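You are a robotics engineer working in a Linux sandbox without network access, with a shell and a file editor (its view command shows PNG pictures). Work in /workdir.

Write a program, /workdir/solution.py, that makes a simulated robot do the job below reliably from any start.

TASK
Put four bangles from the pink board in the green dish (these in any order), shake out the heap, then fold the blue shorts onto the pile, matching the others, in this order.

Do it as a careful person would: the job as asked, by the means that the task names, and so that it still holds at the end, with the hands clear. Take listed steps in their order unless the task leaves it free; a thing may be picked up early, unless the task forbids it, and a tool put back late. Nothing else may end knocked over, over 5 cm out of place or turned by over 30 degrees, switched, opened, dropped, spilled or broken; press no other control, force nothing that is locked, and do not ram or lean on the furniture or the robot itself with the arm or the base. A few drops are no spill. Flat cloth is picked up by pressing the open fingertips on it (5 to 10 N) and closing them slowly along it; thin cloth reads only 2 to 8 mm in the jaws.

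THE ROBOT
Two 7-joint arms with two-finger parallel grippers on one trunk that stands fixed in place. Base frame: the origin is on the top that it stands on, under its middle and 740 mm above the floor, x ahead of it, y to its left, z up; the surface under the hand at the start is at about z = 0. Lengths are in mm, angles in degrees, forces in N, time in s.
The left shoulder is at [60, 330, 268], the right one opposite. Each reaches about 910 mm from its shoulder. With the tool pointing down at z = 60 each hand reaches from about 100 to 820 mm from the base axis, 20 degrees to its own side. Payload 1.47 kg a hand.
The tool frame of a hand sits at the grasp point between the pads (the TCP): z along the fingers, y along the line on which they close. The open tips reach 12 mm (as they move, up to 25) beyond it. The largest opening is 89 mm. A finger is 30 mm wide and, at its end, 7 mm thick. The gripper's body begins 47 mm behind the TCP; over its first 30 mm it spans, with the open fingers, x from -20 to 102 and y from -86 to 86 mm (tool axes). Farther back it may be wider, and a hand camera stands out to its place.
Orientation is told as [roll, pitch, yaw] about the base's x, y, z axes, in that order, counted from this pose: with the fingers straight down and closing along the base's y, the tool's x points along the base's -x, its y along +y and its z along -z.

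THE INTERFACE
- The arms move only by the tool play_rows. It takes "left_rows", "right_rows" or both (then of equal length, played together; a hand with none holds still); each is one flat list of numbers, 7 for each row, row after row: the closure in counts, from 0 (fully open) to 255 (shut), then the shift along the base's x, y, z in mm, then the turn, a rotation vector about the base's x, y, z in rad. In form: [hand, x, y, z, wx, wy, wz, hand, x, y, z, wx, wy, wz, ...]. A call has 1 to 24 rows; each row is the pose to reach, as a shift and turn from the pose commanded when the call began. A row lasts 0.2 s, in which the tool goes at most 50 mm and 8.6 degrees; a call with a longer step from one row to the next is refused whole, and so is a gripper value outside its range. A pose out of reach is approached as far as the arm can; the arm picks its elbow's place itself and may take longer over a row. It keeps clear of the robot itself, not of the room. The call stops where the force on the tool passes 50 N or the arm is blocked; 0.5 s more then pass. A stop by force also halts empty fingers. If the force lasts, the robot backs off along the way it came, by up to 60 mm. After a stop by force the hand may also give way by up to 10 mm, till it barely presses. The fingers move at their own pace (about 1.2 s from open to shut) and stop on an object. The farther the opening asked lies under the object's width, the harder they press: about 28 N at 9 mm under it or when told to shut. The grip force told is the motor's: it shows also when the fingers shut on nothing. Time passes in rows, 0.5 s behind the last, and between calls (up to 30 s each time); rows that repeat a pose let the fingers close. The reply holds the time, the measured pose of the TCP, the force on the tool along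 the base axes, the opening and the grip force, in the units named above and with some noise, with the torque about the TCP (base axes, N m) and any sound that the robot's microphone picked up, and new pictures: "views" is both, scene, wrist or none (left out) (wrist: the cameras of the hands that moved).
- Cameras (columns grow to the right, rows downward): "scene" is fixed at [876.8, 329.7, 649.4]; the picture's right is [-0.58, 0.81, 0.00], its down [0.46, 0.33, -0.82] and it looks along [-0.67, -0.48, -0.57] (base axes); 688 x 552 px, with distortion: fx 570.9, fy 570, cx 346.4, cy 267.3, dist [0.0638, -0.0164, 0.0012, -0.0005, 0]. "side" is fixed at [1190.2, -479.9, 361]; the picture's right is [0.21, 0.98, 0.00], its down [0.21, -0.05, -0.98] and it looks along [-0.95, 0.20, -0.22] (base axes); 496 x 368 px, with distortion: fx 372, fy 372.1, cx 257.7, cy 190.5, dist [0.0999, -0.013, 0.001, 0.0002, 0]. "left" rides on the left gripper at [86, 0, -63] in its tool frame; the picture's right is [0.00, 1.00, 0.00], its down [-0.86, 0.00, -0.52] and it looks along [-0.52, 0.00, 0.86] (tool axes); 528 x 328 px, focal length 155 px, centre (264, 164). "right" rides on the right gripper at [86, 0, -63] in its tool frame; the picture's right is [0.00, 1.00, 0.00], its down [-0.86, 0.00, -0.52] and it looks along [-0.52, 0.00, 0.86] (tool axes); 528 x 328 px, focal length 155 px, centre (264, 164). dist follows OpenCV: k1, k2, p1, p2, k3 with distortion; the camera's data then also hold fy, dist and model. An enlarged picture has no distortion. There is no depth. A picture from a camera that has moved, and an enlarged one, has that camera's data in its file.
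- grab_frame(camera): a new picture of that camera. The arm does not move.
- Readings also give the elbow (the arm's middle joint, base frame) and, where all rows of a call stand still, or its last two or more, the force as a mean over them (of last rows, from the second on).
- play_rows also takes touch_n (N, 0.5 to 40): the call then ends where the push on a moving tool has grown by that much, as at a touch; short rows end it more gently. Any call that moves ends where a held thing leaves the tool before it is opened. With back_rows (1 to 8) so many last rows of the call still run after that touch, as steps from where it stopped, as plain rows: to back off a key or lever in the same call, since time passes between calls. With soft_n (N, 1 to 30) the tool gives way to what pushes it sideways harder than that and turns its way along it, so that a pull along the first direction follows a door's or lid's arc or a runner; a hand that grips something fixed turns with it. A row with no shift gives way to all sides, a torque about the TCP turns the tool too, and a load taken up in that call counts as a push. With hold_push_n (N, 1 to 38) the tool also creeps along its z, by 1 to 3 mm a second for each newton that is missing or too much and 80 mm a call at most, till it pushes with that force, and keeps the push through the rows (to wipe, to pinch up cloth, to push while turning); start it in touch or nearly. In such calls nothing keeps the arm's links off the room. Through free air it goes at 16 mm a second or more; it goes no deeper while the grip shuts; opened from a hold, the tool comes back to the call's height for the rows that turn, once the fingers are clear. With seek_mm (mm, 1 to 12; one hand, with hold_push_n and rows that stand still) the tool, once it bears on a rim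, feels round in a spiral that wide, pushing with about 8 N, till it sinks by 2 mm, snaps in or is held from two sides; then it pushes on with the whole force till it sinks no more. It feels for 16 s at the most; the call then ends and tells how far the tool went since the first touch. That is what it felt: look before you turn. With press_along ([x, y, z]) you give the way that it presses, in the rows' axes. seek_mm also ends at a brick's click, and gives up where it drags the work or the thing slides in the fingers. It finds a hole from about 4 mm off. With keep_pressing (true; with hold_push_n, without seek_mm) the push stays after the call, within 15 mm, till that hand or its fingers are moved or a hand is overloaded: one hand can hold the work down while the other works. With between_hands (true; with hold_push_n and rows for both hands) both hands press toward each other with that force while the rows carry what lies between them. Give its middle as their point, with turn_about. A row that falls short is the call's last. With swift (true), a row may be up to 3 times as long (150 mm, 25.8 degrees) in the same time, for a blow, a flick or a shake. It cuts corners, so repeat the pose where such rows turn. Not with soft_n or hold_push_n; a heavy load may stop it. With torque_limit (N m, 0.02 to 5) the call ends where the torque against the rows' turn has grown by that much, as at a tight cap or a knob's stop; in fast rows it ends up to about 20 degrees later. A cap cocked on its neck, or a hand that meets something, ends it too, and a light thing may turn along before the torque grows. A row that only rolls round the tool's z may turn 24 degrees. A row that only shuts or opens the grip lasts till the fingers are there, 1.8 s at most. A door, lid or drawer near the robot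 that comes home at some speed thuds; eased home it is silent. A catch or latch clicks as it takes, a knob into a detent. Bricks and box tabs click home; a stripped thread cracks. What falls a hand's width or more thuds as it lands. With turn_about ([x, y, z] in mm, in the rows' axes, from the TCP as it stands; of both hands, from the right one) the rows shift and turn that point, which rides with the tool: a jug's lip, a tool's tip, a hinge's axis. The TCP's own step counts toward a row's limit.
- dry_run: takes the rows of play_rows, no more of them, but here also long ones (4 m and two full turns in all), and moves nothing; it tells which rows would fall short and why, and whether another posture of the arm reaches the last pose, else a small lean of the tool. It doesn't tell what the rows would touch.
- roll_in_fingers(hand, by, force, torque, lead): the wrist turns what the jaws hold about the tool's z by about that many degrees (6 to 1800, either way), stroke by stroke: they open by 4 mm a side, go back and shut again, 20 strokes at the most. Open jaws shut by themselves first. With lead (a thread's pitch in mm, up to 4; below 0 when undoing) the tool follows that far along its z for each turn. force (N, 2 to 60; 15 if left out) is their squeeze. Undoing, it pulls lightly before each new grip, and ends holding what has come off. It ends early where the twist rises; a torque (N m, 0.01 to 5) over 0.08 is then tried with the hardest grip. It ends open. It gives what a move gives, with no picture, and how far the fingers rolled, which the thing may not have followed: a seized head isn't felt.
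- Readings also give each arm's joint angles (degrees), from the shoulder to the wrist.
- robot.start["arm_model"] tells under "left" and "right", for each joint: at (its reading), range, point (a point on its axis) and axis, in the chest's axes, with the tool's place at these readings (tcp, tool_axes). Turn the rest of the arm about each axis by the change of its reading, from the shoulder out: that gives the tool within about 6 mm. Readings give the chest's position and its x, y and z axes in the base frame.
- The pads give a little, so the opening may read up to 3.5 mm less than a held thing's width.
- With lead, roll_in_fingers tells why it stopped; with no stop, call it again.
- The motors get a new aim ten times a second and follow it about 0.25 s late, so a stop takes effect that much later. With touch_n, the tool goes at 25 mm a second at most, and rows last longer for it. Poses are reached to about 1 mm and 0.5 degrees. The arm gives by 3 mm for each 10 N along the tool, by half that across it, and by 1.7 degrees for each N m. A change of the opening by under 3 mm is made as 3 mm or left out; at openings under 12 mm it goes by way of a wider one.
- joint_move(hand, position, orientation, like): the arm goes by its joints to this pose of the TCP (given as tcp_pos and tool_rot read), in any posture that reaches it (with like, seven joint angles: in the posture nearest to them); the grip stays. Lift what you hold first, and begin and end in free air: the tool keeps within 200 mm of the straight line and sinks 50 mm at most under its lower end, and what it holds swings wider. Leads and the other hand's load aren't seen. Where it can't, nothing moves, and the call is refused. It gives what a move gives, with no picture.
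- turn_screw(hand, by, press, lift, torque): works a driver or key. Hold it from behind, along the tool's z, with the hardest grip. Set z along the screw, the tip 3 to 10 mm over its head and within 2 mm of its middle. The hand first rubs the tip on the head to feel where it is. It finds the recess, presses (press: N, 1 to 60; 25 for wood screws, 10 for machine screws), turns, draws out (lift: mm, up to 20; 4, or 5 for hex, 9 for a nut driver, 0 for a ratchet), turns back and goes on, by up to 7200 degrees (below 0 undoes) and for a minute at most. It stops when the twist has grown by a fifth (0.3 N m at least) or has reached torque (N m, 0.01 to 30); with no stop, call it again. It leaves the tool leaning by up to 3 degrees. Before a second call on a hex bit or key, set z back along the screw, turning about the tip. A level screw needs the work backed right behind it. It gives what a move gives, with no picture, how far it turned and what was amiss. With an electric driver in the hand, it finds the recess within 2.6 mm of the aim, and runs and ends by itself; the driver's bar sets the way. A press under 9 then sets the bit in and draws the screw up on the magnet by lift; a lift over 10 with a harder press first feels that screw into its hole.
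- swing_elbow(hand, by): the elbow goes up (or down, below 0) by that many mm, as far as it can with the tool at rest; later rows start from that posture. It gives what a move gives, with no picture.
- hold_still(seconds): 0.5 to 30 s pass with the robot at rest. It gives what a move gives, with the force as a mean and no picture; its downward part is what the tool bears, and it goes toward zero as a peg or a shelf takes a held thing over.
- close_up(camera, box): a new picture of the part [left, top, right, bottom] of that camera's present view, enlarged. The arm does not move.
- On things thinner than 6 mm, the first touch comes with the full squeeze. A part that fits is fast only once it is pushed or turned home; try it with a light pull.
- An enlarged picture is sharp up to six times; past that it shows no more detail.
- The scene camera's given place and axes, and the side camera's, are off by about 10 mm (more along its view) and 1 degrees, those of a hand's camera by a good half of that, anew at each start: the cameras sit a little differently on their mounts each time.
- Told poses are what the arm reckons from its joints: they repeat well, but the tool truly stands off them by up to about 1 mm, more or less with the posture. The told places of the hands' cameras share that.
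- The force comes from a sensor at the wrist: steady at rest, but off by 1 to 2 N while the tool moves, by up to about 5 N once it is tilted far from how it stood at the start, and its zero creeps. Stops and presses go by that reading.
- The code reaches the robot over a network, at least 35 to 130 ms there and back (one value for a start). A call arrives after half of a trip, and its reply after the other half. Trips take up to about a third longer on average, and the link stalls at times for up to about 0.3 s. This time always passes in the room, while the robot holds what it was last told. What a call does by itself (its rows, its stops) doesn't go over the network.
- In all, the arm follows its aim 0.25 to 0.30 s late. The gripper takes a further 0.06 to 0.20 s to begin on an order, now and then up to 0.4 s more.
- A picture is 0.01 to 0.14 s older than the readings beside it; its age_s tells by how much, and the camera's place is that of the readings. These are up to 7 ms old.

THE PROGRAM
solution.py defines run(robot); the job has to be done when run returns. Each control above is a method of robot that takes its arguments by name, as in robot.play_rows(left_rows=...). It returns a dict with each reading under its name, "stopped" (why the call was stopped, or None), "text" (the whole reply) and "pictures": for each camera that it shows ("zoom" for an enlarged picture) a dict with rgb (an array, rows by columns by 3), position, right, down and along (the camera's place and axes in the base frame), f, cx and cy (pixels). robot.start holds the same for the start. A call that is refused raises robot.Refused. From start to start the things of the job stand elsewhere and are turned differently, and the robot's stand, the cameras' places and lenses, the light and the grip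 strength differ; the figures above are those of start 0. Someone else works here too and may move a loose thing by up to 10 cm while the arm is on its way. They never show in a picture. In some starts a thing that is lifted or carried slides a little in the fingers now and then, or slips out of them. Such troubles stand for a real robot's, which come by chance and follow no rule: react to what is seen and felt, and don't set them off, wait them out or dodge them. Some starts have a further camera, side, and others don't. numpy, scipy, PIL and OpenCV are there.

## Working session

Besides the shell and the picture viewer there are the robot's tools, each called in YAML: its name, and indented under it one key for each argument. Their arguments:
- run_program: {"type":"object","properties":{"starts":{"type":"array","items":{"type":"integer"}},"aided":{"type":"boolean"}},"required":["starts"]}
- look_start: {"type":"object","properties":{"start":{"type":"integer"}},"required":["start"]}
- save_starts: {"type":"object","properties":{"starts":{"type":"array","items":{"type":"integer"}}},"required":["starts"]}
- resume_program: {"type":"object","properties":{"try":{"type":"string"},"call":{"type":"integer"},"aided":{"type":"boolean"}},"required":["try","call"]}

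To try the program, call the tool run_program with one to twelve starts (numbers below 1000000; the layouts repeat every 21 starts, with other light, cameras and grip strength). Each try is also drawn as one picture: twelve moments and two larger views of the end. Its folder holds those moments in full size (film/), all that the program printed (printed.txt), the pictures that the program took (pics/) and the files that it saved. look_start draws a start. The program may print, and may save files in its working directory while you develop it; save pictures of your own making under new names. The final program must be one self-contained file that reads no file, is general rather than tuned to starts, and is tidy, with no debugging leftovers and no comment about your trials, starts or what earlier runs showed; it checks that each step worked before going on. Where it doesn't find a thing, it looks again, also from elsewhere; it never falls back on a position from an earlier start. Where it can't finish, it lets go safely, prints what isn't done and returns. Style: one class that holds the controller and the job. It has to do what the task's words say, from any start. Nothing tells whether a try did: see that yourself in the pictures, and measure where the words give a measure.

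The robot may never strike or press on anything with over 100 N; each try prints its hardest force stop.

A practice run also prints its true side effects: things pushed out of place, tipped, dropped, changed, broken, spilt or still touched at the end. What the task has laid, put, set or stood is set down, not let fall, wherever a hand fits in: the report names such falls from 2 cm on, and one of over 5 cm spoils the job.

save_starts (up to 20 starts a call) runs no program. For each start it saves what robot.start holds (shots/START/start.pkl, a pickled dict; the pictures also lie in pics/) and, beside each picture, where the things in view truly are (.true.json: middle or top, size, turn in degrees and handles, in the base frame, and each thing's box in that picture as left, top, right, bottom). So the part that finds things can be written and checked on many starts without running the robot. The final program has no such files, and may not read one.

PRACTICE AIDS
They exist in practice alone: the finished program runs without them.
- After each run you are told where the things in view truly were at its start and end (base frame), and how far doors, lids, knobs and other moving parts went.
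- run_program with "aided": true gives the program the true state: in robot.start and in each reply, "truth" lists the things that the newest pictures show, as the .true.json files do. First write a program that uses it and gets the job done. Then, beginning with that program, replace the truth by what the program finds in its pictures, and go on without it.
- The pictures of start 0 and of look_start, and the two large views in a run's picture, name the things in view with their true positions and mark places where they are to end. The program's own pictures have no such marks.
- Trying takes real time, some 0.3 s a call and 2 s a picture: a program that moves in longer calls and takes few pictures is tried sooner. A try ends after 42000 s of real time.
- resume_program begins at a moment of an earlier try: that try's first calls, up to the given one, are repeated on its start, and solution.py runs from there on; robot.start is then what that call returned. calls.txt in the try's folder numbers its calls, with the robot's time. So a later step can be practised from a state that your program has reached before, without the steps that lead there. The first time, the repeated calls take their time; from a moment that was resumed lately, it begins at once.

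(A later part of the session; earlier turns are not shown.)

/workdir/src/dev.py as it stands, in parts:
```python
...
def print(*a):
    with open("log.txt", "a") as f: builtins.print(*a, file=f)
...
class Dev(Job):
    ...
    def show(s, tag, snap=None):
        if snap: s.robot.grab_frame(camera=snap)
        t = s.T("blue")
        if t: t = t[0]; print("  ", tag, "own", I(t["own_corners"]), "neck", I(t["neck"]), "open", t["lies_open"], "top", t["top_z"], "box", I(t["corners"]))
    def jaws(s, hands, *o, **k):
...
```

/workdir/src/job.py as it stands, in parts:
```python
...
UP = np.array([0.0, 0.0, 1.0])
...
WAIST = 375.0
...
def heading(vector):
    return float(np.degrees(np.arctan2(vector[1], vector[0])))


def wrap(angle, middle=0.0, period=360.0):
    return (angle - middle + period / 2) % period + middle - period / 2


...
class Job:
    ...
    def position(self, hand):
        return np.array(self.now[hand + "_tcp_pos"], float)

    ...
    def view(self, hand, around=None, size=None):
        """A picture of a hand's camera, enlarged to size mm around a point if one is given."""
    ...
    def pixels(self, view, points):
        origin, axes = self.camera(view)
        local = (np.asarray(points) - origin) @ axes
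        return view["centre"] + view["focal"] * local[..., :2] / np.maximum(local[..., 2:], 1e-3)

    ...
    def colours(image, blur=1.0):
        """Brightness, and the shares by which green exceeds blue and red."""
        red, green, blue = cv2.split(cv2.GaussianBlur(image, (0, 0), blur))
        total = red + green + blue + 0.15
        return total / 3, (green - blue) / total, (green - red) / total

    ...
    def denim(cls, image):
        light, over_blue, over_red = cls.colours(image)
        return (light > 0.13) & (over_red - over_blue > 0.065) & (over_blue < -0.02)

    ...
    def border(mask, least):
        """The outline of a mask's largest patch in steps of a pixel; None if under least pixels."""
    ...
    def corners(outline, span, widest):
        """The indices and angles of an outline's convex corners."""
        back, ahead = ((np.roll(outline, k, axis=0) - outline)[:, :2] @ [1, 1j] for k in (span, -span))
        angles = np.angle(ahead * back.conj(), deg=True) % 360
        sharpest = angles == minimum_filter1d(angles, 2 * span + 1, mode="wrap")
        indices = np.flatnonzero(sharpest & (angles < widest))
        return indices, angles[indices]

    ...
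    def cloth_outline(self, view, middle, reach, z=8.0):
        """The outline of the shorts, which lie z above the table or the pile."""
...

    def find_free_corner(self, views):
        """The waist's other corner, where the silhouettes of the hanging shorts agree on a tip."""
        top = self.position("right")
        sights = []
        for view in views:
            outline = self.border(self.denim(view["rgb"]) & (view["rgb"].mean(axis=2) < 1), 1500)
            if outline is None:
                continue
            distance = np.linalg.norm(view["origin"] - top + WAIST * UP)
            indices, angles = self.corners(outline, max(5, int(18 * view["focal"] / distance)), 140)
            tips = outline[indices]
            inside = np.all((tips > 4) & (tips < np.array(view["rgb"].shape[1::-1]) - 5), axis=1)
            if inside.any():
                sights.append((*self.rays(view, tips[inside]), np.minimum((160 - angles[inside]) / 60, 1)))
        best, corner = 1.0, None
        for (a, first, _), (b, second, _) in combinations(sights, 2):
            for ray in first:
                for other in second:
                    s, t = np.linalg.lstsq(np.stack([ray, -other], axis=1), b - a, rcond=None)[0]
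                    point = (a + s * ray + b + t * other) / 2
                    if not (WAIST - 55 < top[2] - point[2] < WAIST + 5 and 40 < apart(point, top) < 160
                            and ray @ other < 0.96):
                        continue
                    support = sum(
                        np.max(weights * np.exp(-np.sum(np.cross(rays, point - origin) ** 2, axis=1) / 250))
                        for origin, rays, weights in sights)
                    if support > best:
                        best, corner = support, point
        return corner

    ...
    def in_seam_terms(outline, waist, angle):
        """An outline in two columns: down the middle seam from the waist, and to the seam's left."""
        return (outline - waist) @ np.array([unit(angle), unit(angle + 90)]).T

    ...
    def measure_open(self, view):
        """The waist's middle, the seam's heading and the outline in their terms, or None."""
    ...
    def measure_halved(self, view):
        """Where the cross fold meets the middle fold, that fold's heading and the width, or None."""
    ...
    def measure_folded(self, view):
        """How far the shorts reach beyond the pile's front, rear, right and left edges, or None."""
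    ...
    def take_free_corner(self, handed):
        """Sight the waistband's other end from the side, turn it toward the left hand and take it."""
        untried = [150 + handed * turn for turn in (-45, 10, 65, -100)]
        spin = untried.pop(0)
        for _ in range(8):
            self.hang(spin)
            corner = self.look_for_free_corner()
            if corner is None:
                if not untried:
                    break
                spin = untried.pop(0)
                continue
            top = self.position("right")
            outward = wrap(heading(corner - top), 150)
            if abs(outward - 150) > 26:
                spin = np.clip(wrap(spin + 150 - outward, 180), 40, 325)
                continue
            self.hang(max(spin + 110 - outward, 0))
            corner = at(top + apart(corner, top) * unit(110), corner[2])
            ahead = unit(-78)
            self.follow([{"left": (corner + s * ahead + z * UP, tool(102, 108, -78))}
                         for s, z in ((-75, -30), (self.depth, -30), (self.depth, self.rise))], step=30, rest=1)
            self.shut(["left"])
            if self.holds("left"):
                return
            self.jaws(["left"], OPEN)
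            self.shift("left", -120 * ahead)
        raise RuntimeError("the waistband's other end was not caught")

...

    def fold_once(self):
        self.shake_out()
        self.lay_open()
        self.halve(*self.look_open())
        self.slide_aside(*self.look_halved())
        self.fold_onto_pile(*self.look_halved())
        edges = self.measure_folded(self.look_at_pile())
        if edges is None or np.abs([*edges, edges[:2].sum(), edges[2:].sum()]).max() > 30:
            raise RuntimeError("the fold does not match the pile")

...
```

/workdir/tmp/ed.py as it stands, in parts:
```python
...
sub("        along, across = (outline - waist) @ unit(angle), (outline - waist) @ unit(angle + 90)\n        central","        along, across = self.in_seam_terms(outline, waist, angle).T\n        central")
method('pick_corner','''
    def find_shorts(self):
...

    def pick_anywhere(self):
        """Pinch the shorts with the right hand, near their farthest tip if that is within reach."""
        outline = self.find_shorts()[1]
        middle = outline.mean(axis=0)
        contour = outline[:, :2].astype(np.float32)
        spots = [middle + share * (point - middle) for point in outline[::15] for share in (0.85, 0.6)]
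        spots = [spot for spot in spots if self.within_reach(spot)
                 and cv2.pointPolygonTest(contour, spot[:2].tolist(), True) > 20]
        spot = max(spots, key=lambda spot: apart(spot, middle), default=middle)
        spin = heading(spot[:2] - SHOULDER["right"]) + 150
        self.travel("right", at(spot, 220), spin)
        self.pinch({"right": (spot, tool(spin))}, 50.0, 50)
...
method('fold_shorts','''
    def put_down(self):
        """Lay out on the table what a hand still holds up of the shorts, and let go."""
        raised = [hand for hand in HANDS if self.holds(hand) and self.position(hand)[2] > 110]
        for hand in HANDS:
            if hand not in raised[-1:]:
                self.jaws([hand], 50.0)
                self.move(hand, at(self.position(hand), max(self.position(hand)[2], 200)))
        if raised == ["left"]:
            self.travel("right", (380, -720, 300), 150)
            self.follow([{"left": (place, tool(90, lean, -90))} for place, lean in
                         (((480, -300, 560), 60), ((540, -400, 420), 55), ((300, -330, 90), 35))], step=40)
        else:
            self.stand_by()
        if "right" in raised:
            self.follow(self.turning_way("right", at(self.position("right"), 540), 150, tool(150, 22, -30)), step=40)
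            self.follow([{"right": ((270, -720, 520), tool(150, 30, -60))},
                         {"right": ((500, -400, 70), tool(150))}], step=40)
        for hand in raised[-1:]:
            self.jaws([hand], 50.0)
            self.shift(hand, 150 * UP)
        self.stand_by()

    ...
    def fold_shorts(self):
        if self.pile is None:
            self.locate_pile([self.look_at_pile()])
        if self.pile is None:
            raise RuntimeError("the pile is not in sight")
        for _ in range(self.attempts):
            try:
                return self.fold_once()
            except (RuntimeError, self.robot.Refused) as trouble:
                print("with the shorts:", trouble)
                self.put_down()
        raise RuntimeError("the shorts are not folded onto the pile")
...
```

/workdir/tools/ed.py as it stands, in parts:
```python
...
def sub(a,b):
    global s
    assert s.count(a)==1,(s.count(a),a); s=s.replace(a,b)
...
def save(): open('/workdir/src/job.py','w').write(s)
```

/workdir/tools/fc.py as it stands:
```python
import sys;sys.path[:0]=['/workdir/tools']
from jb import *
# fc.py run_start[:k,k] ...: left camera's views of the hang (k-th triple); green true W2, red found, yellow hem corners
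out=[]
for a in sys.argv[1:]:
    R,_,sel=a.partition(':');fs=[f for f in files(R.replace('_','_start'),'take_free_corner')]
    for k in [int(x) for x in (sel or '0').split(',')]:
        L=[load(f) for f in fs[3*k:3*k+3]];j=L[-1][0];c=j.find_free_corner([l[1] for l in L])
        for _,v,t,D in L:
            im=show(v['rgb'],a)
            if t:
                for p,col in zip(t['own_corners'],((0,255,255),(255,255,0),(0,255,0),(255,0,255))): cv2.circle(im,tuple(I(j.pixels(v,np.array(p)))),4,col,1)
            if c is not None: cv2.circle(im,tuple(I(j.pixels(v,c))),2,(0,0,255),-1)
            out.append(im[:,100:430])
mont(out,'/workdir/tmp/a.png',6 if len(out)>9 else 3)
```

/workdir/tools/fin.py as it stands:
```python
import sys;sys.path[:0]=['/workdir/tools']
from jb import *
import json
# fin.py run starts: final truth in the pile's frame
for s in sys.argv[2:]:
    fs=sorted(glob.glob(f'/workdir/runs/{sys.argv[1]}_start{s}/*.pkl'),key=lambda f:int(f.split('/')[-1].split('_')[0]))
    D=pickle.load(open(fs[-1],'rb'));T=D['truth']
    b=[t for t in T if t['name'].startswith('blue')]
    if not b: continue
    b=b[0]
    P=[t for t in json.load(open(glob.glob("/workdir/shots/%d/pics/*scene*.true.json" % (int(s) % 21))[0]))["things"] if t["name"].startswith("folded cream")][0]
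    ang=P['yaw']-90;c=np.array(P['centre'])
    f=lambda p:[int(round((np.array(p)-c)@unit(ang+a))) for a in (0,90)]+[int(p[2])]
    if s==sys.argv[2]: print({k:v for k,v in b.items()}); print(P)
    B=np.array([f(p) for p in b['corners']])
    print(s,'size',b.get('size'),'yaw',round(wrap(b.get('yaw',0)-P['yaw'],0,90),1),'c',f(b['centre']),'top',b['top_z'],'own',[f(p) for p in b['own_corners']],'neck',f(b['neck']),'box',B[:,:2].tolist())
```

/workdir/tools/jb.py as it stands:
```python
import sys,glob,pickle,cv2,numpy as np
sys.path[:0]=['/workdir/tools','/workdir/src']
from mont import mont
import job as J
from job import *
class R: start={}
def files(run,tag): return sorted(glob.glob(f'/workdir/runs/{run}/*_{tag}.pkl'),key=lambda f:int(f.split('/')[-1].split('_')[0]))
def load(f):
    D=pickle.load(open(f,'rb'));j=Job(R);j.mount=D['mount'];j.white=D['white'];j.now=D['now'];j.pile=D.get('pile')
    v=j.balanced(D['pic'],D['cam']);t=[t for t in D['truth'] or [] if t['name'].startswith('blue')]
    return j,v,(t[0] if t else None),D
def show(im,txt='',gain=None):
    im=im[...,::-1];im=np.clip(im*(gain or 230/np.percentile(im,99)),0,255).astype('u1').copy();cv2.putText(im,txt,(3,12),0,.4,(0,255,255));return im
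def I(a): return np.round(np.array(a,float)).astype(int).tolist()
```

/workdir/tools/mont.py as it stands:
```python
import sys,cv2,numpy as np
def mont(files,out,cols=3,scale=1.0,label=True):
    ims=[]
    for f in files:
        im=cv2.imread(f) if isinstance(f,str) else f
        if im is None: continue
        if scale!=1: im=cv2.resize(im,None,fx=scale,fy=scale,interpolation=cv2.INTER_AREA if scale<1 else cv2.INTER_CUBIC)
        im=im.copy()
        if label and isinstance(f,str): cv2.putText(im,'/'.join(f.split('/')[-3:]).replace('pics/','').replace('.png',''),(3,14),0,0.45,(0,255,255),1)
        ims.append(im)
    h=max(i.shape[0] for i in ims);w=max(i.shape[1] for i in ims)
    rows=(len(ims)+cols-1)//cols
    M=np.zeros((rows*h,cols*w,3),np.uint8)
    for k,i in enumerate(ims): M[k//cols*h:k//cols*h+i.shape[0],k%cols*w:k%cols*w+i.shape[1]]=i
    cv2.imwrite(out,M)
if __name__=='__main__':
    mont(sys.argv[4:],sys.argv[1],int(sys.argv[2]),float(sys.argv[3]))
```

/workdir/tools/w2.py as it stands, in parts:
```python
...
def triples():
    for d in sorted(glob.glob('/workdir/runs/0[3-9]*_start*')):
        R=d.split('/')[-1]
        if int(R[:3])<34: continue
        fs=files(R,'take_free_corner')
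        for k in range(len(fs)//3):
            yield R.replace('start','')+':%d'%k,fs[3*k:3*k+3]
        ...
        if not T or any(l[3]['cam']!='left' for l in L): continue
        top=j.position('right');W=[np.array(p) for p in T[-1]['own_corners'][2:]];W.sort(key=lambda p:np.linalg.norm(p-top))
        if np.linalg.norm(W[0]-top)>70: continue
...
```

```bash
cd /workdir && cat > tools/wd.py <<'E'
import sys;sys.path[:0]=['/workdir/tools']
from jb import *
# wd.py run starts: widths and corners through the stages (last attempt)
for a in sys.argv[1:]:
    R=a.replace('_','_start')
    fs=files(R,'fold_once');L=[load(f) for f in fs[-10:]];L=[l for l in L if l[3]['cam']=='right']
    L=[l for k,l in enumerate(L) if k==len(L)-1 or L[k+1][3]['now']['time']!=l[3]['now']['time']]
    try:
        (j,v,t,_),_,(j2,v2,t2,_),(j3,v3,t3,_)=L[-4:]
        w,ang,shape=j.measure_open(v);C=j.in_seam_terms(np.array(t['own_corners']),w,ang)
        s='%s open %.2f w %d %d H %s'%(a,t['lies_open'],-shape[:,1].min(),shape[:,1].max(),I(C[:2].ravel()))
        f,ang,wd=j2.measure_halved(v2);o=j2.in_seam_terms(j2.cloth_outline(v2,(380,-330),400,z=15.),f,ang);C=j2.in_seam_terms(np.array(t2['own_corners']),f,ang)
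        s+=' | halved %d max %d len %d H %s W %s'%(wd,o[:,1].max(),np.ptp(o[:,0]),I(C[:2].ravel()),I(C[2:].ravel()))
        c,ang=j3.pile;C=j3.in_seam_terms(np.array(t3['own_corners']),c,ang);e=j3.measure_folded(v3)
        s+=' | end %s w %d H %s top %d'%(I(e),319+e[2]+e[3],I(C[:2].ravel()),t3['top_z'])
        print(s.replace(', ',','))
    except Exception as e: print(a,'-',repr(e)[:50])
E
python3 tools/wd.py 042_2 042_3 042_8 042_11 042_12 042_14 042_18 047_0 047_1 047_4 047_6 047_12 047_13 050_2 050_11 050_14 050_18 050_5 050_7 050_9 050_15 050_16
```

```text
042_2 open 0.86 w 288 263 H [443,-250,454,234] | halved 278 max 289 len 461 H [158,270,183,268] W [-274,191,-277,159] | end [11,13,0,-18] w 301 H [-175,287,-157,275] top 83
042_3 open 0.86 w 287 263 H [431,-253,459,249] | halved 273 max 286 len 458 H [163,251,176,277] W [-259,177,-272,151] | end [11,-1,4,-19] w 303 H [-170,281,-141,266] top 88
042_8 open 0.87 w 286 254 H [440,-252,455,226] | halved 268 max 278 len 462 H [160,263,186,261] W [-258,194,-281,160] | end [11,16,1,-20] w 299 H [-177,276,-161,278] top 81
042_11 open 0.91 w 279 285 H [440,-246,470,259] | halved 285 max 292 len 467 H [150,275,190,258] W [-269,186,-280,169] | end [10,16,-4,-3] w 311 H [-172,309,-164,278] top 80
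042_12 open 0.82 w 285 233 H [436,-248,457,153] | halved 275 max 282 len 471 H [167,277,186,272] W [-260,184,-282,163] | end [13,16,0,-16] w 302 H [-167,290,-147,252] top 84
042_14 open 0.87 w 291 260 H [438,-256,454,228] | halved 281 max 294 len 461 H [166,262,181,282] W [-270,199,-277,160] | end [12,13,-3,-10] w 306 H [-169,285,-144,282] top 79
042_18 open 0.87 w 290 282 H [439,-258,443,195] | halved 279 max 289 len 462 H [168,272,188,268] W [-271,204,-280,158] | end [9,12,6,-21] w 304 H [-178,282,-156,254] top 78
047_0 open 0.82 w 293 212 H [439,-269,462,145] | halved 271 max 291 len 470 H [167,273,175,269] W [-257,189,-279,153] | end [12,4,4,-10] w 313 H [-187,291,-173,290] top 90
047_1 open 0.84 w 287 234 H [428,-253,463,174] | halved 265 max 282 len 478 H [169,212,182,274] W [-269,180,-287,168] | end [5,-2,-4,-25] w 290 H [-190,243,-185,282] top 90
047_4 open 0.85 w 290 238 H [429,-257,455,168] | halved 268 max 282 len 467 H [171,233,174,269] W [-256,184,-284,162] | end [21,3,-7,-16] w 296 H [-186,284,-156,273] top 111
047_6 open 0.88 w 290 252 H [440,-261,466,217] | halved 264 max 276 len 466 H [167,233,190,258] W [-250,190,-281,173] | end [7,2,6,-26] w 299 H [-210,253,-174,276] top 92
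047_12 open 0.86 w 284 265 H [446,-247,452,225] | halved 266 max 283 len 459 H [158,250,177,271] W [-252,187,-277,158] | end [9,-1,2,-18] w 302 H [-196,272,-166,282] top 93
047_13 open 0.85 w 289 247 H [440,-258,453,222] | halved 265 max 275 len 462 H [161,218,177,264] W [-267,185,-275,163] | end [14,-1,1,-16] w 304 H [-186,291,-158,275] top 108
050_2 open 0.87 w 279 289 H [438,-242,435,249] | halved 268 max 284 len 466 H [135,205,168,256] W [-273,196,-280,166] | end [2,9,3,-30] w 292 H [-223,232,-190,254] top 105
050_11 open 0.87 w 286 254 H [440,-259,449,220] | halved 271 max 275 len 464 H [171,264,183,245] W [-249,184,-281,162] | end [5,6,6,-24] w 300 H [-190,284,-176,258] top 87
050_14 open 0.86 w 285 262 H [444,-249,449,229] | halved 268 max 277 len 461 H [170,262,179,256] W [-250,184,-280,162] | end [9,8,0,-16] w 302 H [-190,292,-159,263] top 107
050_18 open 0.90 w 280 292 H [437,-244,456,264] | halved 277 max 285 len 463 H [147,255,183,266] W [-272,190,-277,162] | end [4,0,-4,-21] w 294 H [-211,276,-184,273] top 92
050_5 open 0.82 w 209 290 H [461,-153,472,273] | halved 261 max 276 len 467 H [136,201,168,256] W [-258,174,-272,167] | end [7,1,4,-32] w 291 H [-214,265,-174,280] top 116
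050_7 open 0.90 w 267 296 H [452,-244,461,280] | halved 255 max 269 len 463 H [129,221,167,256] W [-272,171,-277,161] | end [13,-3,2,-32] w 288 H [-196,267,-176,271] top 92
050_9 open 0.87 w 300 231 H [455,183,475,-289] | halved 282 max 307 len 464 H [165,299,152,259] W [-274,182,-273,163] | end [10,-7,-3,2] w 318 H [-180,307,-215,295] top 81
050_15 open 0.85 w 285 290 H [464,274,444,-274] | halved 297 max 306 len 468 H [175,294,168,262] W [-285,159,-282,181] | end [4,6,-4,4] w 318 H [-183,309,-197,286] top 83
050_16 open 0.91 w 284 294 H [442,-267,470,262] | halved 275 max 288 len 469 H [149,241,181,272] W [-276,183,-276,174] | end [7,1,-3,-8] w 308 H [-199,289,-166,278] top 84
```

```bash
cd /workdir && cat tools/sc.py; ls runs/050_start2 | tail -22 | tr '\n' ' '; python3 tools/sc.py 3 420 050_2:-1 050_5:-1 050_14:-1 050_7:-1 050_11:-1 050_18:-1 050_9:-1 050_15:-1 050_16:-1
```

```text
import sys;sys.path[:0]=['/workdir/tools']
from jb import *
# sc.py cols size run_start:i,j ... : crops of the scene pictures around the shorts
ims=[];cols,size=int(sys.argv[1]),int(sys.argv[2])
for a in sys.argv[3:]:
    R,_,sel=a.partition(':')
    fs=sorted(glob.glob('/workdir/runs/%s/*.pkl'%R.replace('_','_start')),key=lambda f:int(f.split('/')[-1].split('_')[0]))
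    sc=[D for D in (pickle.load(open(f,'rb')) for f in fs) if D['cam'] in('scene','side')]
    for D in ([sc[int(k)] for k in sel.split(',')] if sel else sc):
        p=D['pic'];t=[t for t in D['truth'] if t['name'].startswith('blue')][0]
        A=np.array([p[k] for k in('right','down','along')]);q=A@(np.array(t['centre'])-p['position']);c=q[:2]/q[2]*p['f']+[p['cx'],p['cy']];h=int(p['f']*260/q[2])
        im=cv2.getRectSubPix(p['rgb'],(2*h,2*h),tuple(c.astype(float)));ims.append(show(cv2.resize(im,(size,size),interpolation=cv2.INTER_CUBIC).astype(float),R))
mont(ims,'/workdir/tmp/a.png',cols)
33_take_free_corner.pkl 34_take_free_corner.pkl 35_fold_once.pkl 36_fold_once.pkl 37_halve.pkl 38_halve.pkl 39_fold_once.pkl 40_fold_once.pkl 41_fold_once.pkl 42_fold_once.pkl 43_fold_onto_pile.pkl 44_fold_onto_pile.pkl 45_fold_once.pkl 46_fold_once.pkl 47_fold_once.pkl calls.txt film film.png log.txt pics printed.txt solution.py 
```

View /workdir/tmp/a.png

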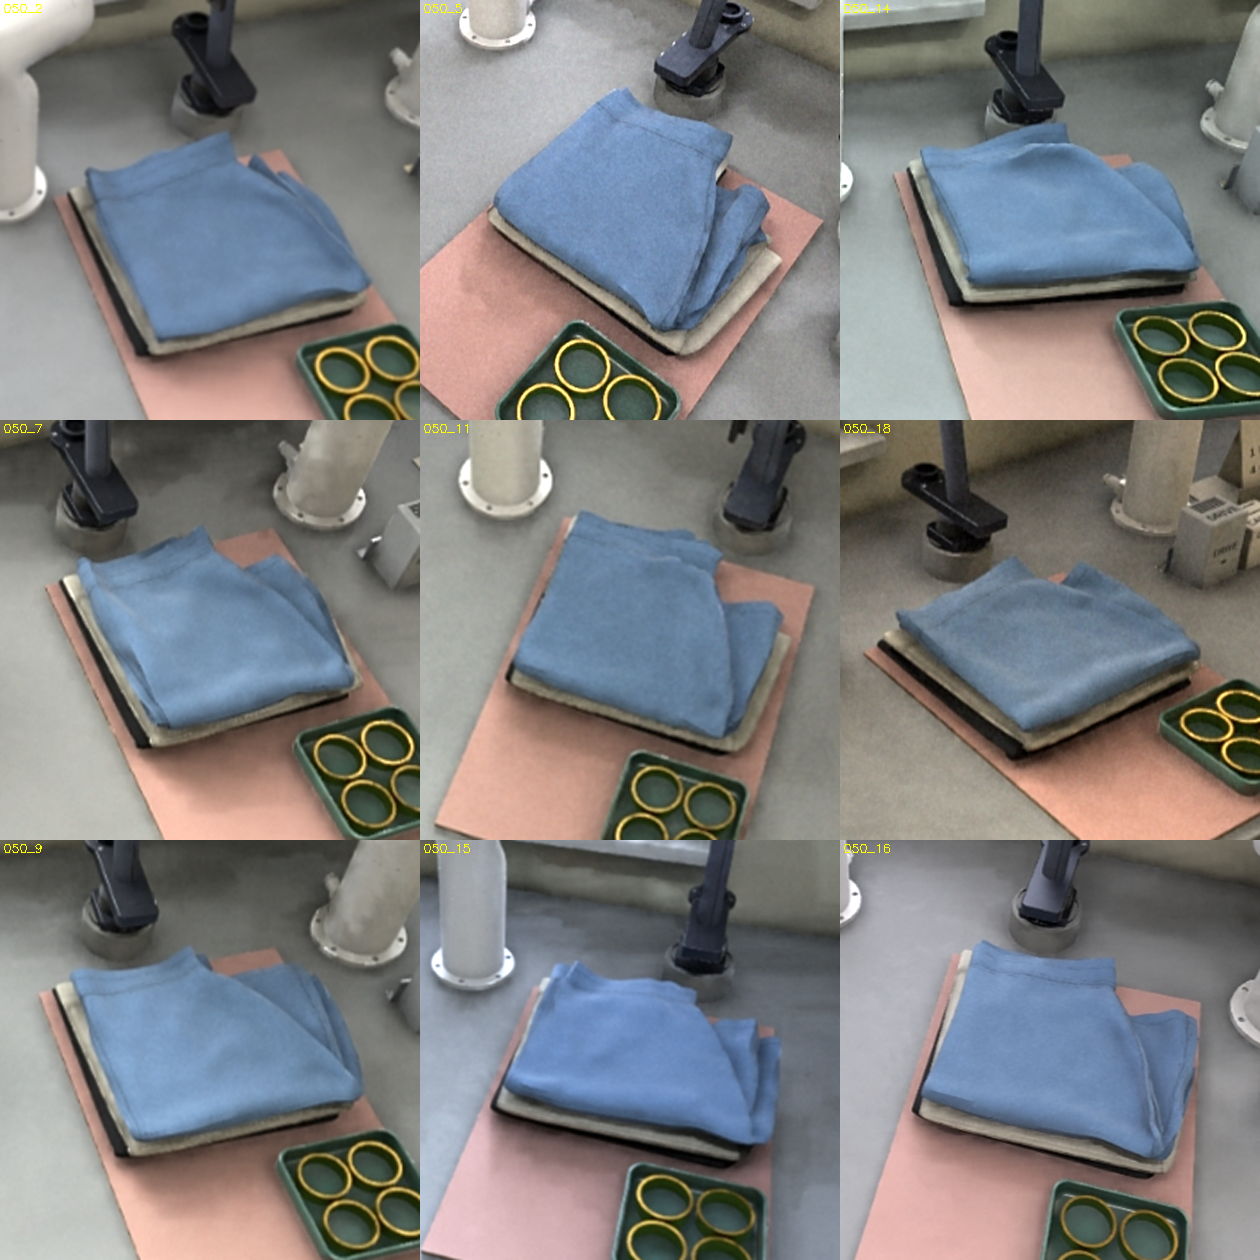

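```bash
cd /workdir; cat > tmp/m1.py <<'E'
import sys;sys.path[:0]=['/workdir/tools']
from jb import *
from w2 import triples
T=dict(triples());out=[]
for n in sys.argv[1:]:
    for f in T[n]:
        j,v,t,D=load(f);raw=D['pic']['rgb'][:,150:450,::-1].copy()
        m=(j.hanging(v) if hasattr(j,'hanging') else j.denim(v['rgb'])&(v['rgb'].mean(2)<1))[:,150:450]
        cs=cv2.findContours(m.astype('u1'),cv2.RETR_LIST,cv2.CHAIN_APPROX_NONE)[0]
        raw=cv2.resize(raw[:240],None,fx=1,fy=1);cv2.drawContours(raw,cs,-1,(0,0,255),1);cv2.putText(raw,n,(3,12),0,.4,(0,255,255))
        if t: cv2.circle(raw,tuple(I(j.pixels(v,np.array(t['own_corners'][2]))-[150,0])),4,(0,255,0),1)
        out.append(raw[:,30:])
mont(out,'tmp/a.png',6)
E
python3 tmp/m1.py 050_3:0 050_8:0 050_7:0 050_5:0 047_0:0 050_10:0 042_12:1 034_18:0; python3 - <<'E'
import sys;sys.path[:0]=['/workdir/tools']
from jb import *
for r in('050_start3','050_start8','050_start7','050_start5'):
    j,v,t,D=load(files(r,'take_free_corner')[2]);raw=D['pic']['rgb']
    print(r,j.white['left'].round(2))
    for x in (270,280,285,400,420): print('  ',x,raw[40,x],v['rgb'][40,x].round(2),end='')
    print()
E
```

```text
050_start3 [1.01 1.01 0.98]
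   270 [217 246 255] [1.51 1.71 1.81]   280 [150 149 137] [1.04 1.03 0.97]   285 [153 149 136] [1.07 1.03 0.96]   400 [217 223 212] [1.51 1.55 1.5 ]   420 [235 232 225] [1.64 1.61 1.59]
050_start8 [1.05 1.01 0.94]
   270 [155 181 211] [1.05 1.28 1.6 ]   280 [119 115  98] [0.81 0.81 0.74]   285 [116 111  96] [0.79 0.78 0.73]   400 [182 172 158] [1.24 1.21 1.2 ]   420 [180 169 157] [1.22 1.19 1.19]
050_start7 [1.02 1.02 0.96]
   270 [ 86 109 133] [0.55 0.7  0.88]   280 [ 98 122 149] [0.63 0.78 0.99]   285 [132 147 160] [0.85 0.94 1.06]   400 [213 220 218] [1.37 1.41 1.45]   420 [215 211 196] [1.38 1.35 1.3 ]
050_start5 [1.02 1.   0.98]
   270 [107 135 161] [0.82 1.05 1.28]   280 [128 126 115] [0.98 0.98 0.92]   285 [132 127 115] [1.01 0.99 0.92]   400 [181 187 183] [1.38 1.46 1.46]   420 [205 195 185] [1.56 1.52 1.47]
```

View /workdir/tmp/a.png

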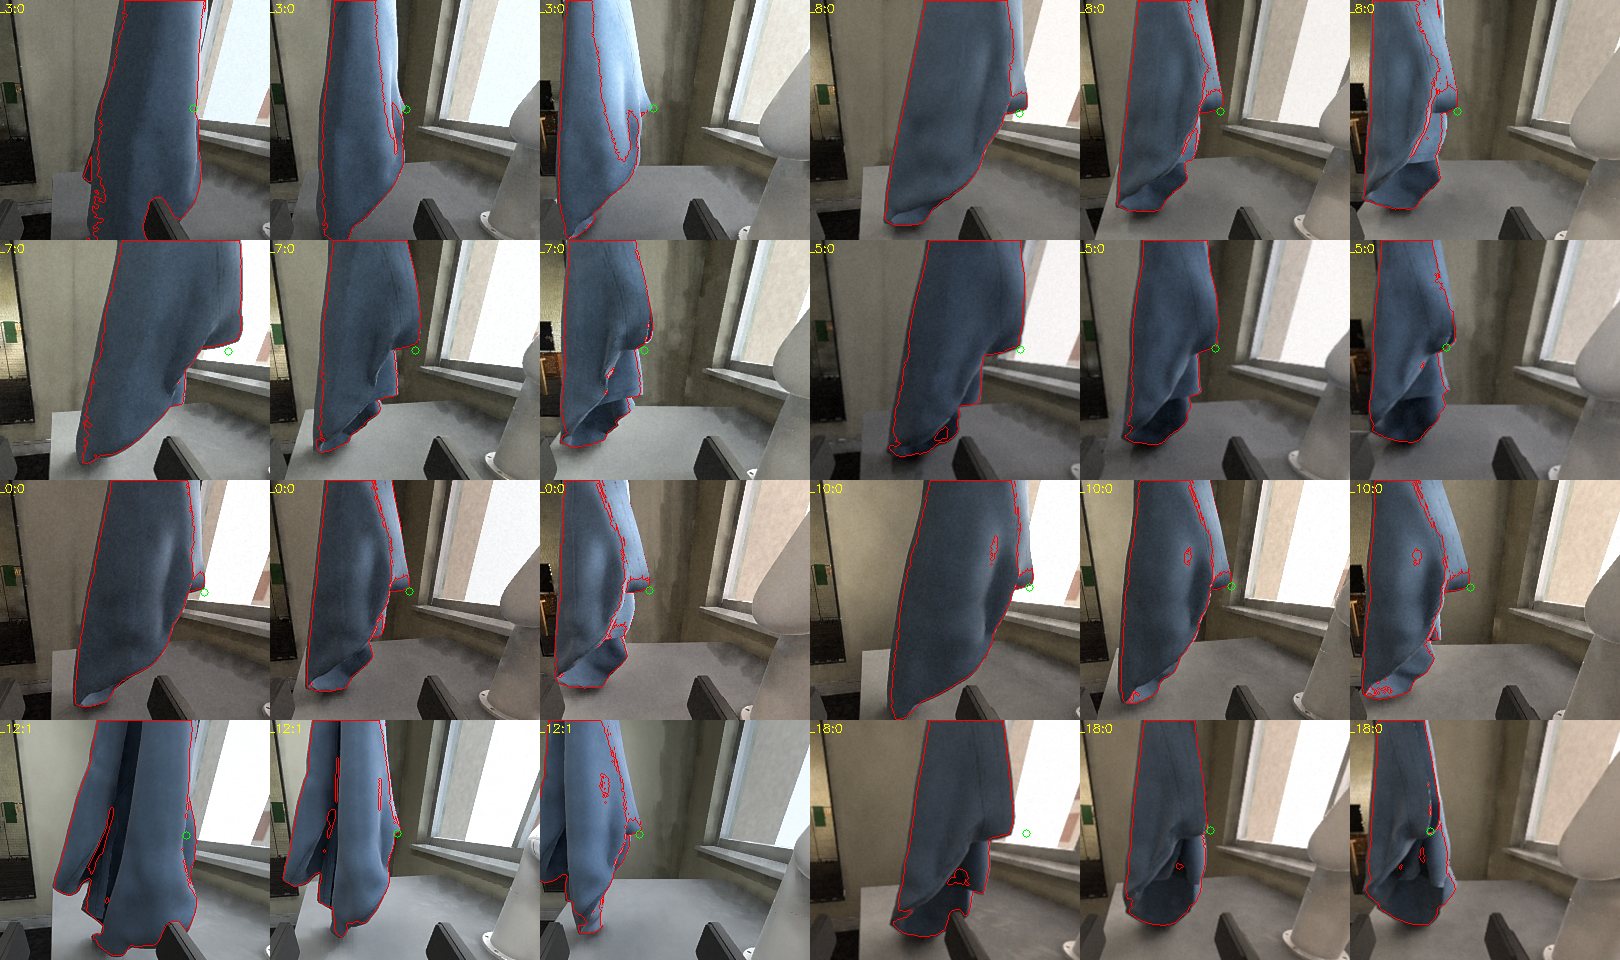

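```bash
cd /workdir && cat tools/ed.py; cp src/job.py src/job_050.py; python3 - <<'E'
import sys;sys.path[:0]=['/workdir/tools']
from ed import *
sub('''    def find_free_corner(self, views):''','''    def hanging(self, view):
        """Where a picture shows the hanging shorts, lit or in shade, and not the pale sky behind them."""
        light, over_blue, over_red = self.colours(view["rgb"])
        blue = (light > 0.1) & (over_red - over_blue > np.interp(light, (0.9, 1.3), (0.06, 0.08)))
        return cv2.morphologyEx((blue & (over_blue < -0.015)).astype(np.uint8), cv2.MORPH_CLOSE, np.ones((5, 5)))

    def find_free_corner(self, views):''')
sub('''self.border(self.denim(view["rgb"]) & (view["rgb"].mean(axis=2) < 1), 1500)''','''self.border(self.hanging(view), 1500)''')
save()
E
python3 tools/w2.py; python3 tmp/m1.py 050_3:0 050_8:0 050_7:0 050_8:1 047_0:0 050_10:0 042_12:1 034_4:2
```

```text
import re
s=open('/workdir/src/job.py').read()
def sub(a,b):
    global s
    assert s.count(a)==1,(s.count(a),a); s=s.replace(a,b)
def method(name,new):
    global s
    m=re.search(r'    def '+name+r'\(.*?(?=\n    def |\n    @|\n    # |\n\ndef run)',s,re.S); assert m,name
    s=s[:m.start()]+(new.strip('\n')+'\n' if new else '')+s[m.end()+(0 if new else 1):]
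def save(): open('/workdir/src/job.py','w').write(s)
034_13:0 36 122 348 [-11, 19, 7] 23
050_15:2 122 83 337 None None
034_6:0 125 111 342 None None
042_11:0 135 104 342 None None
050_7:0 135 99 344 None None
050_5:0 137 82 342 [-13, -17, 6] 22
042_13:2 162 52 363 None None
050_3:0 189 102 344 None None
76 good 42 bad 2 median [2.  0.5 6. ]
```

View /workdir/tmp/a.png

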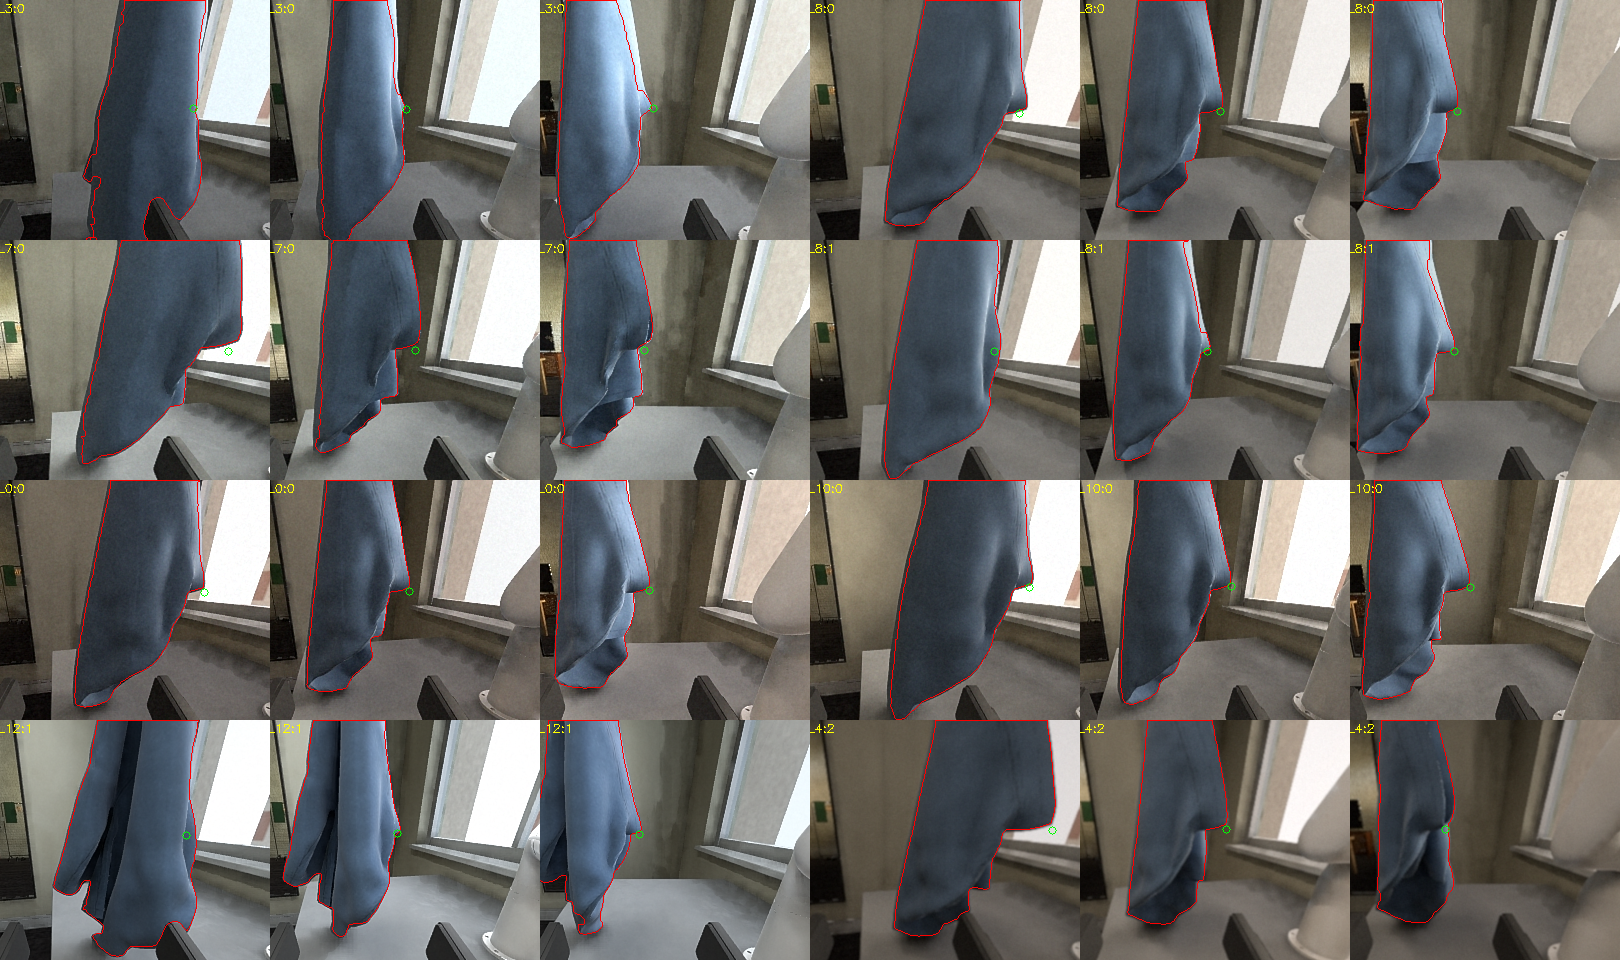

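```bash
cd /workdir && python3 tools/w2.py all | grep -E "^0(47|50)_[0-9]+:0" | awk '{print $1,$2,$3,$4,$NF}' | tr '\n' ';'; cat > tmp/m2.py <<'E'
import sys;sys.path[:0]=['/workdir/tools']
from jb import *
from w2 import triples
T=dict(triples())
for n in sys.argv[1:]:
    L=[load(f) for f in T[n]];j=L[-1][0];top=j.position('right');print(n,L[-1][2]['own_corners'][2:],[l[2] and l[2]['own_corners'][2] for l in L])
    for _,v,t,D in L:
        o=j.border(j.hanging(v),1500);d=np.linalg.norm(v['origin']-top+WAIST*UP);i,a=j.corners(o,max(5,int(18*v['focal']/d)),150)
        W=min((np.array(p) for p in (t or L[-1][2])['own_corners'][2:]),key=lambda p:p[2]);px=j.pixels(v,W)
        print('  ',round(d),I(v['origin']),[(I(o[k]-px),round(x)) for k,x in zip(i,a) if np.linalg.norm(o[k]-px)<40])
E
python3 tmp/m2.py 050_7:0 042_11:0 034_6:0 050_15:2 050_3:0
```

```text
050_7:0 135 99 344 None;050_5:0 137 82 342 22;050_11:0 145 90 348 4;050_18:0 151 89 347 17;047_12:0 153 89 347 11;050_16:0 153 90 343 7;050_8:0 156 90 348 12;050_2:0 159 90 347 5;050_15:0 160 103 343 7;050_9:0 161 95 346 5;047_13:0 163 91 347 5;047_6:0 163 101 343 18;047_0:0 165 92 346 8;050_10:0 165 109 340 11;047_1:0 167 102 343 11;050_14:0 169 99 346 10;047_4:0 171 98 349 12;050_3:0 189 102 344 None;050_7:0 [[350.0, -350.0, 286.0], [425.0, -412.0, 611.0]] [[354.0, -345.0, 286.0], [352.0, -348.0, 286.0], [350.0, -350.0, 286.0]]
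   298 [574, -168, 294] [([9, -12], 132)]
   327 [494, -104, 294] [([2, -9], 135)]
   332 [381, -92, 294] [([5, -11], 141)]
042_11:0 [[346.0, -346.0, 288.0], [425.0, -410.0, 609.0]] [[351.0, -340.0, 288.0], [348.0, -344.0, 288.0], [346.0, -346.0, 288.0]]
   296 [572, -170, 294] [([-5, -2], 134)]
   327 [492, -104, 295] [([-2, -1], 130)]
   332 [378, -93, 294] [([1, 0], 144)]
034_6:0 [[357.0, -330.0, 289.0], [431.0, -411.0, 615.0]] [[362.0, -321.0, 290.0], [360.0, -324.0, 289.0], [357.0, -330.0, 289.0]]
   298 [573, -168, 294] [([9, -16], 129)]
   329 [495, -103, 294] [([3, -14], 132)]
   333 [381, -92, 295] []
050_15:2 [[408.0, -411.0, 603.0], [376.0, -349.0, 293.0]] [[408.0, -411.0, 602.0], [408.0, -411.0, 603.0], [408.0, -411.0, 603.0]]
   295 [573, -170, 294] [([8, 2], 130)]
   325 [493, -106, 295] [([5, 2], 137), ([15, -30], 144)]
   331 [380, -93, 294] [([14, 2], 140), ([12, -32], 135)]
050_3:0 [[319.0, -438.0, 286.0], [416.0, -404.0, 600.0]] [[319.0, -439.0, 286.0], [319.0, -439.0, 286.0], [319.0, -438.0, 286.0]]
   297 [573, -170, 295] []
   327 [493, -105, 293] [([-2, -3], 140)]
   333 [381, -93, 294] [([-2, -1], 116)]
```

```bash
cd /workdir && cat > tmp/m3.py <<'E'
import sys,inspect,textwrap;sys.path[:0]=['/workdir/tools']
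from jb import *
from w2 import triples
C=[]
for name,fs in triples():
    L=[load(f) for f in fs];j=L[-1][0];T=[l[2] for l in L if l[2]]
    if not T or any(l[3]['cam']!='left' for l in L): continue
    top=j.position('right');W=[np.array(p) for p in T[-1]['own_corners'][2:]];W.sort(key=lambda p:np.linalg.norm(p-top))
    C.append((name,j,[l[1] for l in L],W[1] if np.linalg.norm(W[0]-top)<70 else None,wrap(heading(W[1]-top),150)))
src=textwrap.dedent(inspect.getsource(Job.find_free_corner))
for span in (18,24,30):
  for wid,thr in ((140,1.0),(145,0.7),(145,0.85)):
    g=dict(vars(J));exec(src.replace('int(18 *','int(%d *'%span).replace(', 140)',', %d)'%wid).replace('best, corner = 1.0','best, corner = %f'%thr),g)
    E=[];bad=[];none=[];fp=0
    for n,j,V,W,psi in C:
        c=g['find_free_corner'](j,V)
        if W is None: fp+=c is not None;continue
        if c is None:
            if 120<psi<195: none.append(n)
        elif np.linalg.norm(c-W)>24: bad.append((n,round(psi),round(np.linalg.norm(c-W))))
        else: E.append(c-W)
    print(span,wid,thr,len(E),np.mean(E,0).round(1),np.std(E,0).round(1),'bad',bad,'none',none,'fp',fp,sum(c[3] is None for c in C))
E
python3 tmp/m3.py
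```

```text
18 140 1.0 44 [0.8 1.3 6.3] [4.5 7.8 4.7] bad [] none ['034_6:0', '042_11:0', '042_13:2', '050_15:2', '050_3:0', '050_7:0'] fp 3 6
18 145 0.7 50 [0.5 0.8 6.7] [4.6 8.  4.9] bad [('034_11:0', 108, 25), ('034_3:0', 117, 26), ('050_15:2', 122, 25)] none ['042_13:2'] fp 3 6
18 145 0.85 50 [0.5 0.8 6.7] [4.6 8.  4.9] bad [('034_3:0', 117, 26), ('050_15:2', 122, 25)] none ['042_13:2'] fp 3 6
24 140 1.0 47 [0.  0.7 7. ] [5.  8.1 4.9] bad [('034_3:0', 117, 26), ('050_15:2', 122, 26)] none ['042_13:2', '050_3:0'] fp 3 6
24 145 0.7 50 [-0.1  0.1  7.1] [4.9 8.3 4.8] bad [('034_11:0', 108, 25), ('034_3:0', 117, 26), ('050_15:2', 122, 26)] none ['042_13:2'] fp 3 6
24 145 0.85 50 [-0.1  0.1  7.1] [4.9 8.3 4.8] bad [('034_11:0', 108, 25), ('034_3:0', 117, 26), ('050_15:2', 122, 26)] none ['042_13:2'] fp 3 6
30 140 1.0 49 [-0.2  0.4  7.4] [5.1 8.4 4.9] bad [('034_3:0', 117, 26), ('050_15:2', 122, 25)] none ['042_13:2', '050_3:0'] fp 2 6
30 145 0.7 50 [-0.2  0.1  7.4] [5.  8.4 4.9] bad [('034_11:0', 108, 28), ('034_13:3', 7, 29), ('034_3:0', 117, 26), ('050_15:1', 72, 64), ('050_15:2', 122, 25)] none ['042_13:2'] fp 3 6
30 145 0.85 50 [-0.2  0.1  7.4] [5.  8.4 4.9] bad [('034_11:0', 108, 28), ('034_13:3', 7, 29), ('034_3:0', 117, 26), ('050_15:2', 122, 25)] none ['042_13:2'] fp 3 6
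```

```bash
cd /workdir && python3 - <<'E'
import sys;sys.path[:0]=['/workdir/tools']
from ed import *
sub('''/ distance)), 140)''','''/ distance)), 145)''')
sub('''best, corner = 1.0, None''','''best, corner = 0.85, None''')
sub('''            if abs(outward - 150) > 26:
                spin = np.clip(wrap(spin + 150 - outward, 180), 40, 325)''','''            if abs(outward - 158) > 26:
                spin = np.clip(wrap(spin + 158 - outward, 180), 40, 325)''')
sub('''wrap(heading(corner - top), 150)''','''wrap(heading(corner - top), 158)''')
save()
E
for s in 10 15 9 16; do echo "== $s"; grep -E "^(pick_corner|pick_anywhere|take_free|stretch|lay_open|halve |put_down|with the|END|fold_onto)" runs/050_start$s/log.txt | sed -E 's/ \|.*//; s/ #[0-9]+ t=/@/' | tr '\n' ';' | sed 's/pick_corner/pc/g; s/pick_anywhere/PA/g; s/put_down/pd/g; s/with the shorts/!/g'; echo; done; cat tools/ts.py
```

```text
== 10
pc@118;take_free_corner@164;stretch_and_shake@170;lay_open@184;halve@245;!: forced at slide_aside;pd@257;pc@263;pc@270;PA@284;pd@304;pc@323;take_free_corner@419;stretch_and_shake@423;!: the hands do not hold the waistband's ends;pd@442;pc@447;pc@451;PA@463;pd@484;pc@489;pc@494;PA@506;pd@527;pc@532;pc@535;PA@548;pd@567;pc@572;pc@575;PA@588;pd@608;pc@613;pc@617;PA@630;pd@649;pc@658;pc@667;PA@678;pd@697;pc@701;pc@705;PA@804;pd@824;pc@828;pc@832;PA@864;pd@885;!: no end of the waistband shows;pd@888;pc@893;pc@897;PA@909;pd@930;pc@934;pc@938;PA@960;pd@979;pc@984;pc@988;PA@1019;pd@1038;pc@1043;pc@1046;PA@1060;pd@1079;pc@1083;pc@1087;PA@1100;pd@1119;pc@1124;pc@1128;PA@1140;pd@1159;pc@1167;pc@1176;PA@1192;pd@1210;pc@1215;pc@1220;PA@1233;pd@1252;!: no end of the waistband shows;pd@1256;END RuntimeError: the shorts are not folded onto the pile;
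== 15
pc@124;take_free_corner@162;stretch_and_shake@169;lay_open@184;halve@247;fold_onto_pile@304;!: forced at measure_folded;pd@313;pc@325;pc@338;PA@369;pd@388;pc@394;pc@399;PA@417;pd@436;pc@441;pc@445;PA@459;pd@478;pc@483;pc@487;PA@500;pd@519;pc@536;take_free_corner@587;stretch_and_shake@593;lay_open@609;halve@683;fold_onto_pile@742;
== 9
pc@128;take_free_corner@169;stretch_and_shake@178;lay_open@195;!: forced at halve;pd@205;pc@271;take_free_corner@340;stretch_and_shake@347;lay_open@362;halve@425;fold_onto_pile@484;
== 16
pc@114;!: forced at take_free_corner;pd@135;pc@150;take_free_corner@231;stretch_and_shake@238;lay_open@254;halve@318;fold_onto_pile@375;
import sys;sys.path[:0]=['/workdir/tools']
from jb import *
def states(run,starts,tag='toss'):
    for st in starts:
        fs=files(f'{run}_start{st}',tag);L=[load(f) for f in fs]
        for k,l in enumerate(L):
            if l[1]['focal']>160: yield st,k,l
if __name__=='__main__':
    ims=[]
    for st,k,(j,v,t,D) in states(sys.argv[1],sys.argv[2:]):
        if k<3: continue
        o=j.cloth_outline(v,(270,-540),420);mid=(o.min(0)+o.max(0))/2;im,first=j.plan(v,mid,300,8);im=show(im)
        for n,c in enumerate(t['own_corners']):
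            c=np.array(c,float);org=j.camera(v)[0];c=org+(c-org)*(org[2]-8)/(org[2]-c[2])
            cv2.circle(im,tuple(I(c[:2]-first)),9,(0,255,0) if n<2 else (0,0,255),2)
        W=j.waist_corners(v,o)
        for s,tip,al,dn in W:
            if s>0.6: cv2.line(im,tuple(I(tip[:2]-first)),tuple(I((tip+60*al)[:2]-first)),(0,255,255),3)
        im=cv2.resize(np.ascontiguousarray(im.transpose(1,0,2)[::-1,::-1]),(300,300),interpolation=cv2.INTER_AREA)
        cv2.putText(im,'%s:%d '%(st,k)+' '.join('%.1f'%w[0] for w in W[:2]),(3,14),0,.5,(0,0,255));ims.append(im)
    mont(ims,'/workdir/tmp/a.png',5)
```

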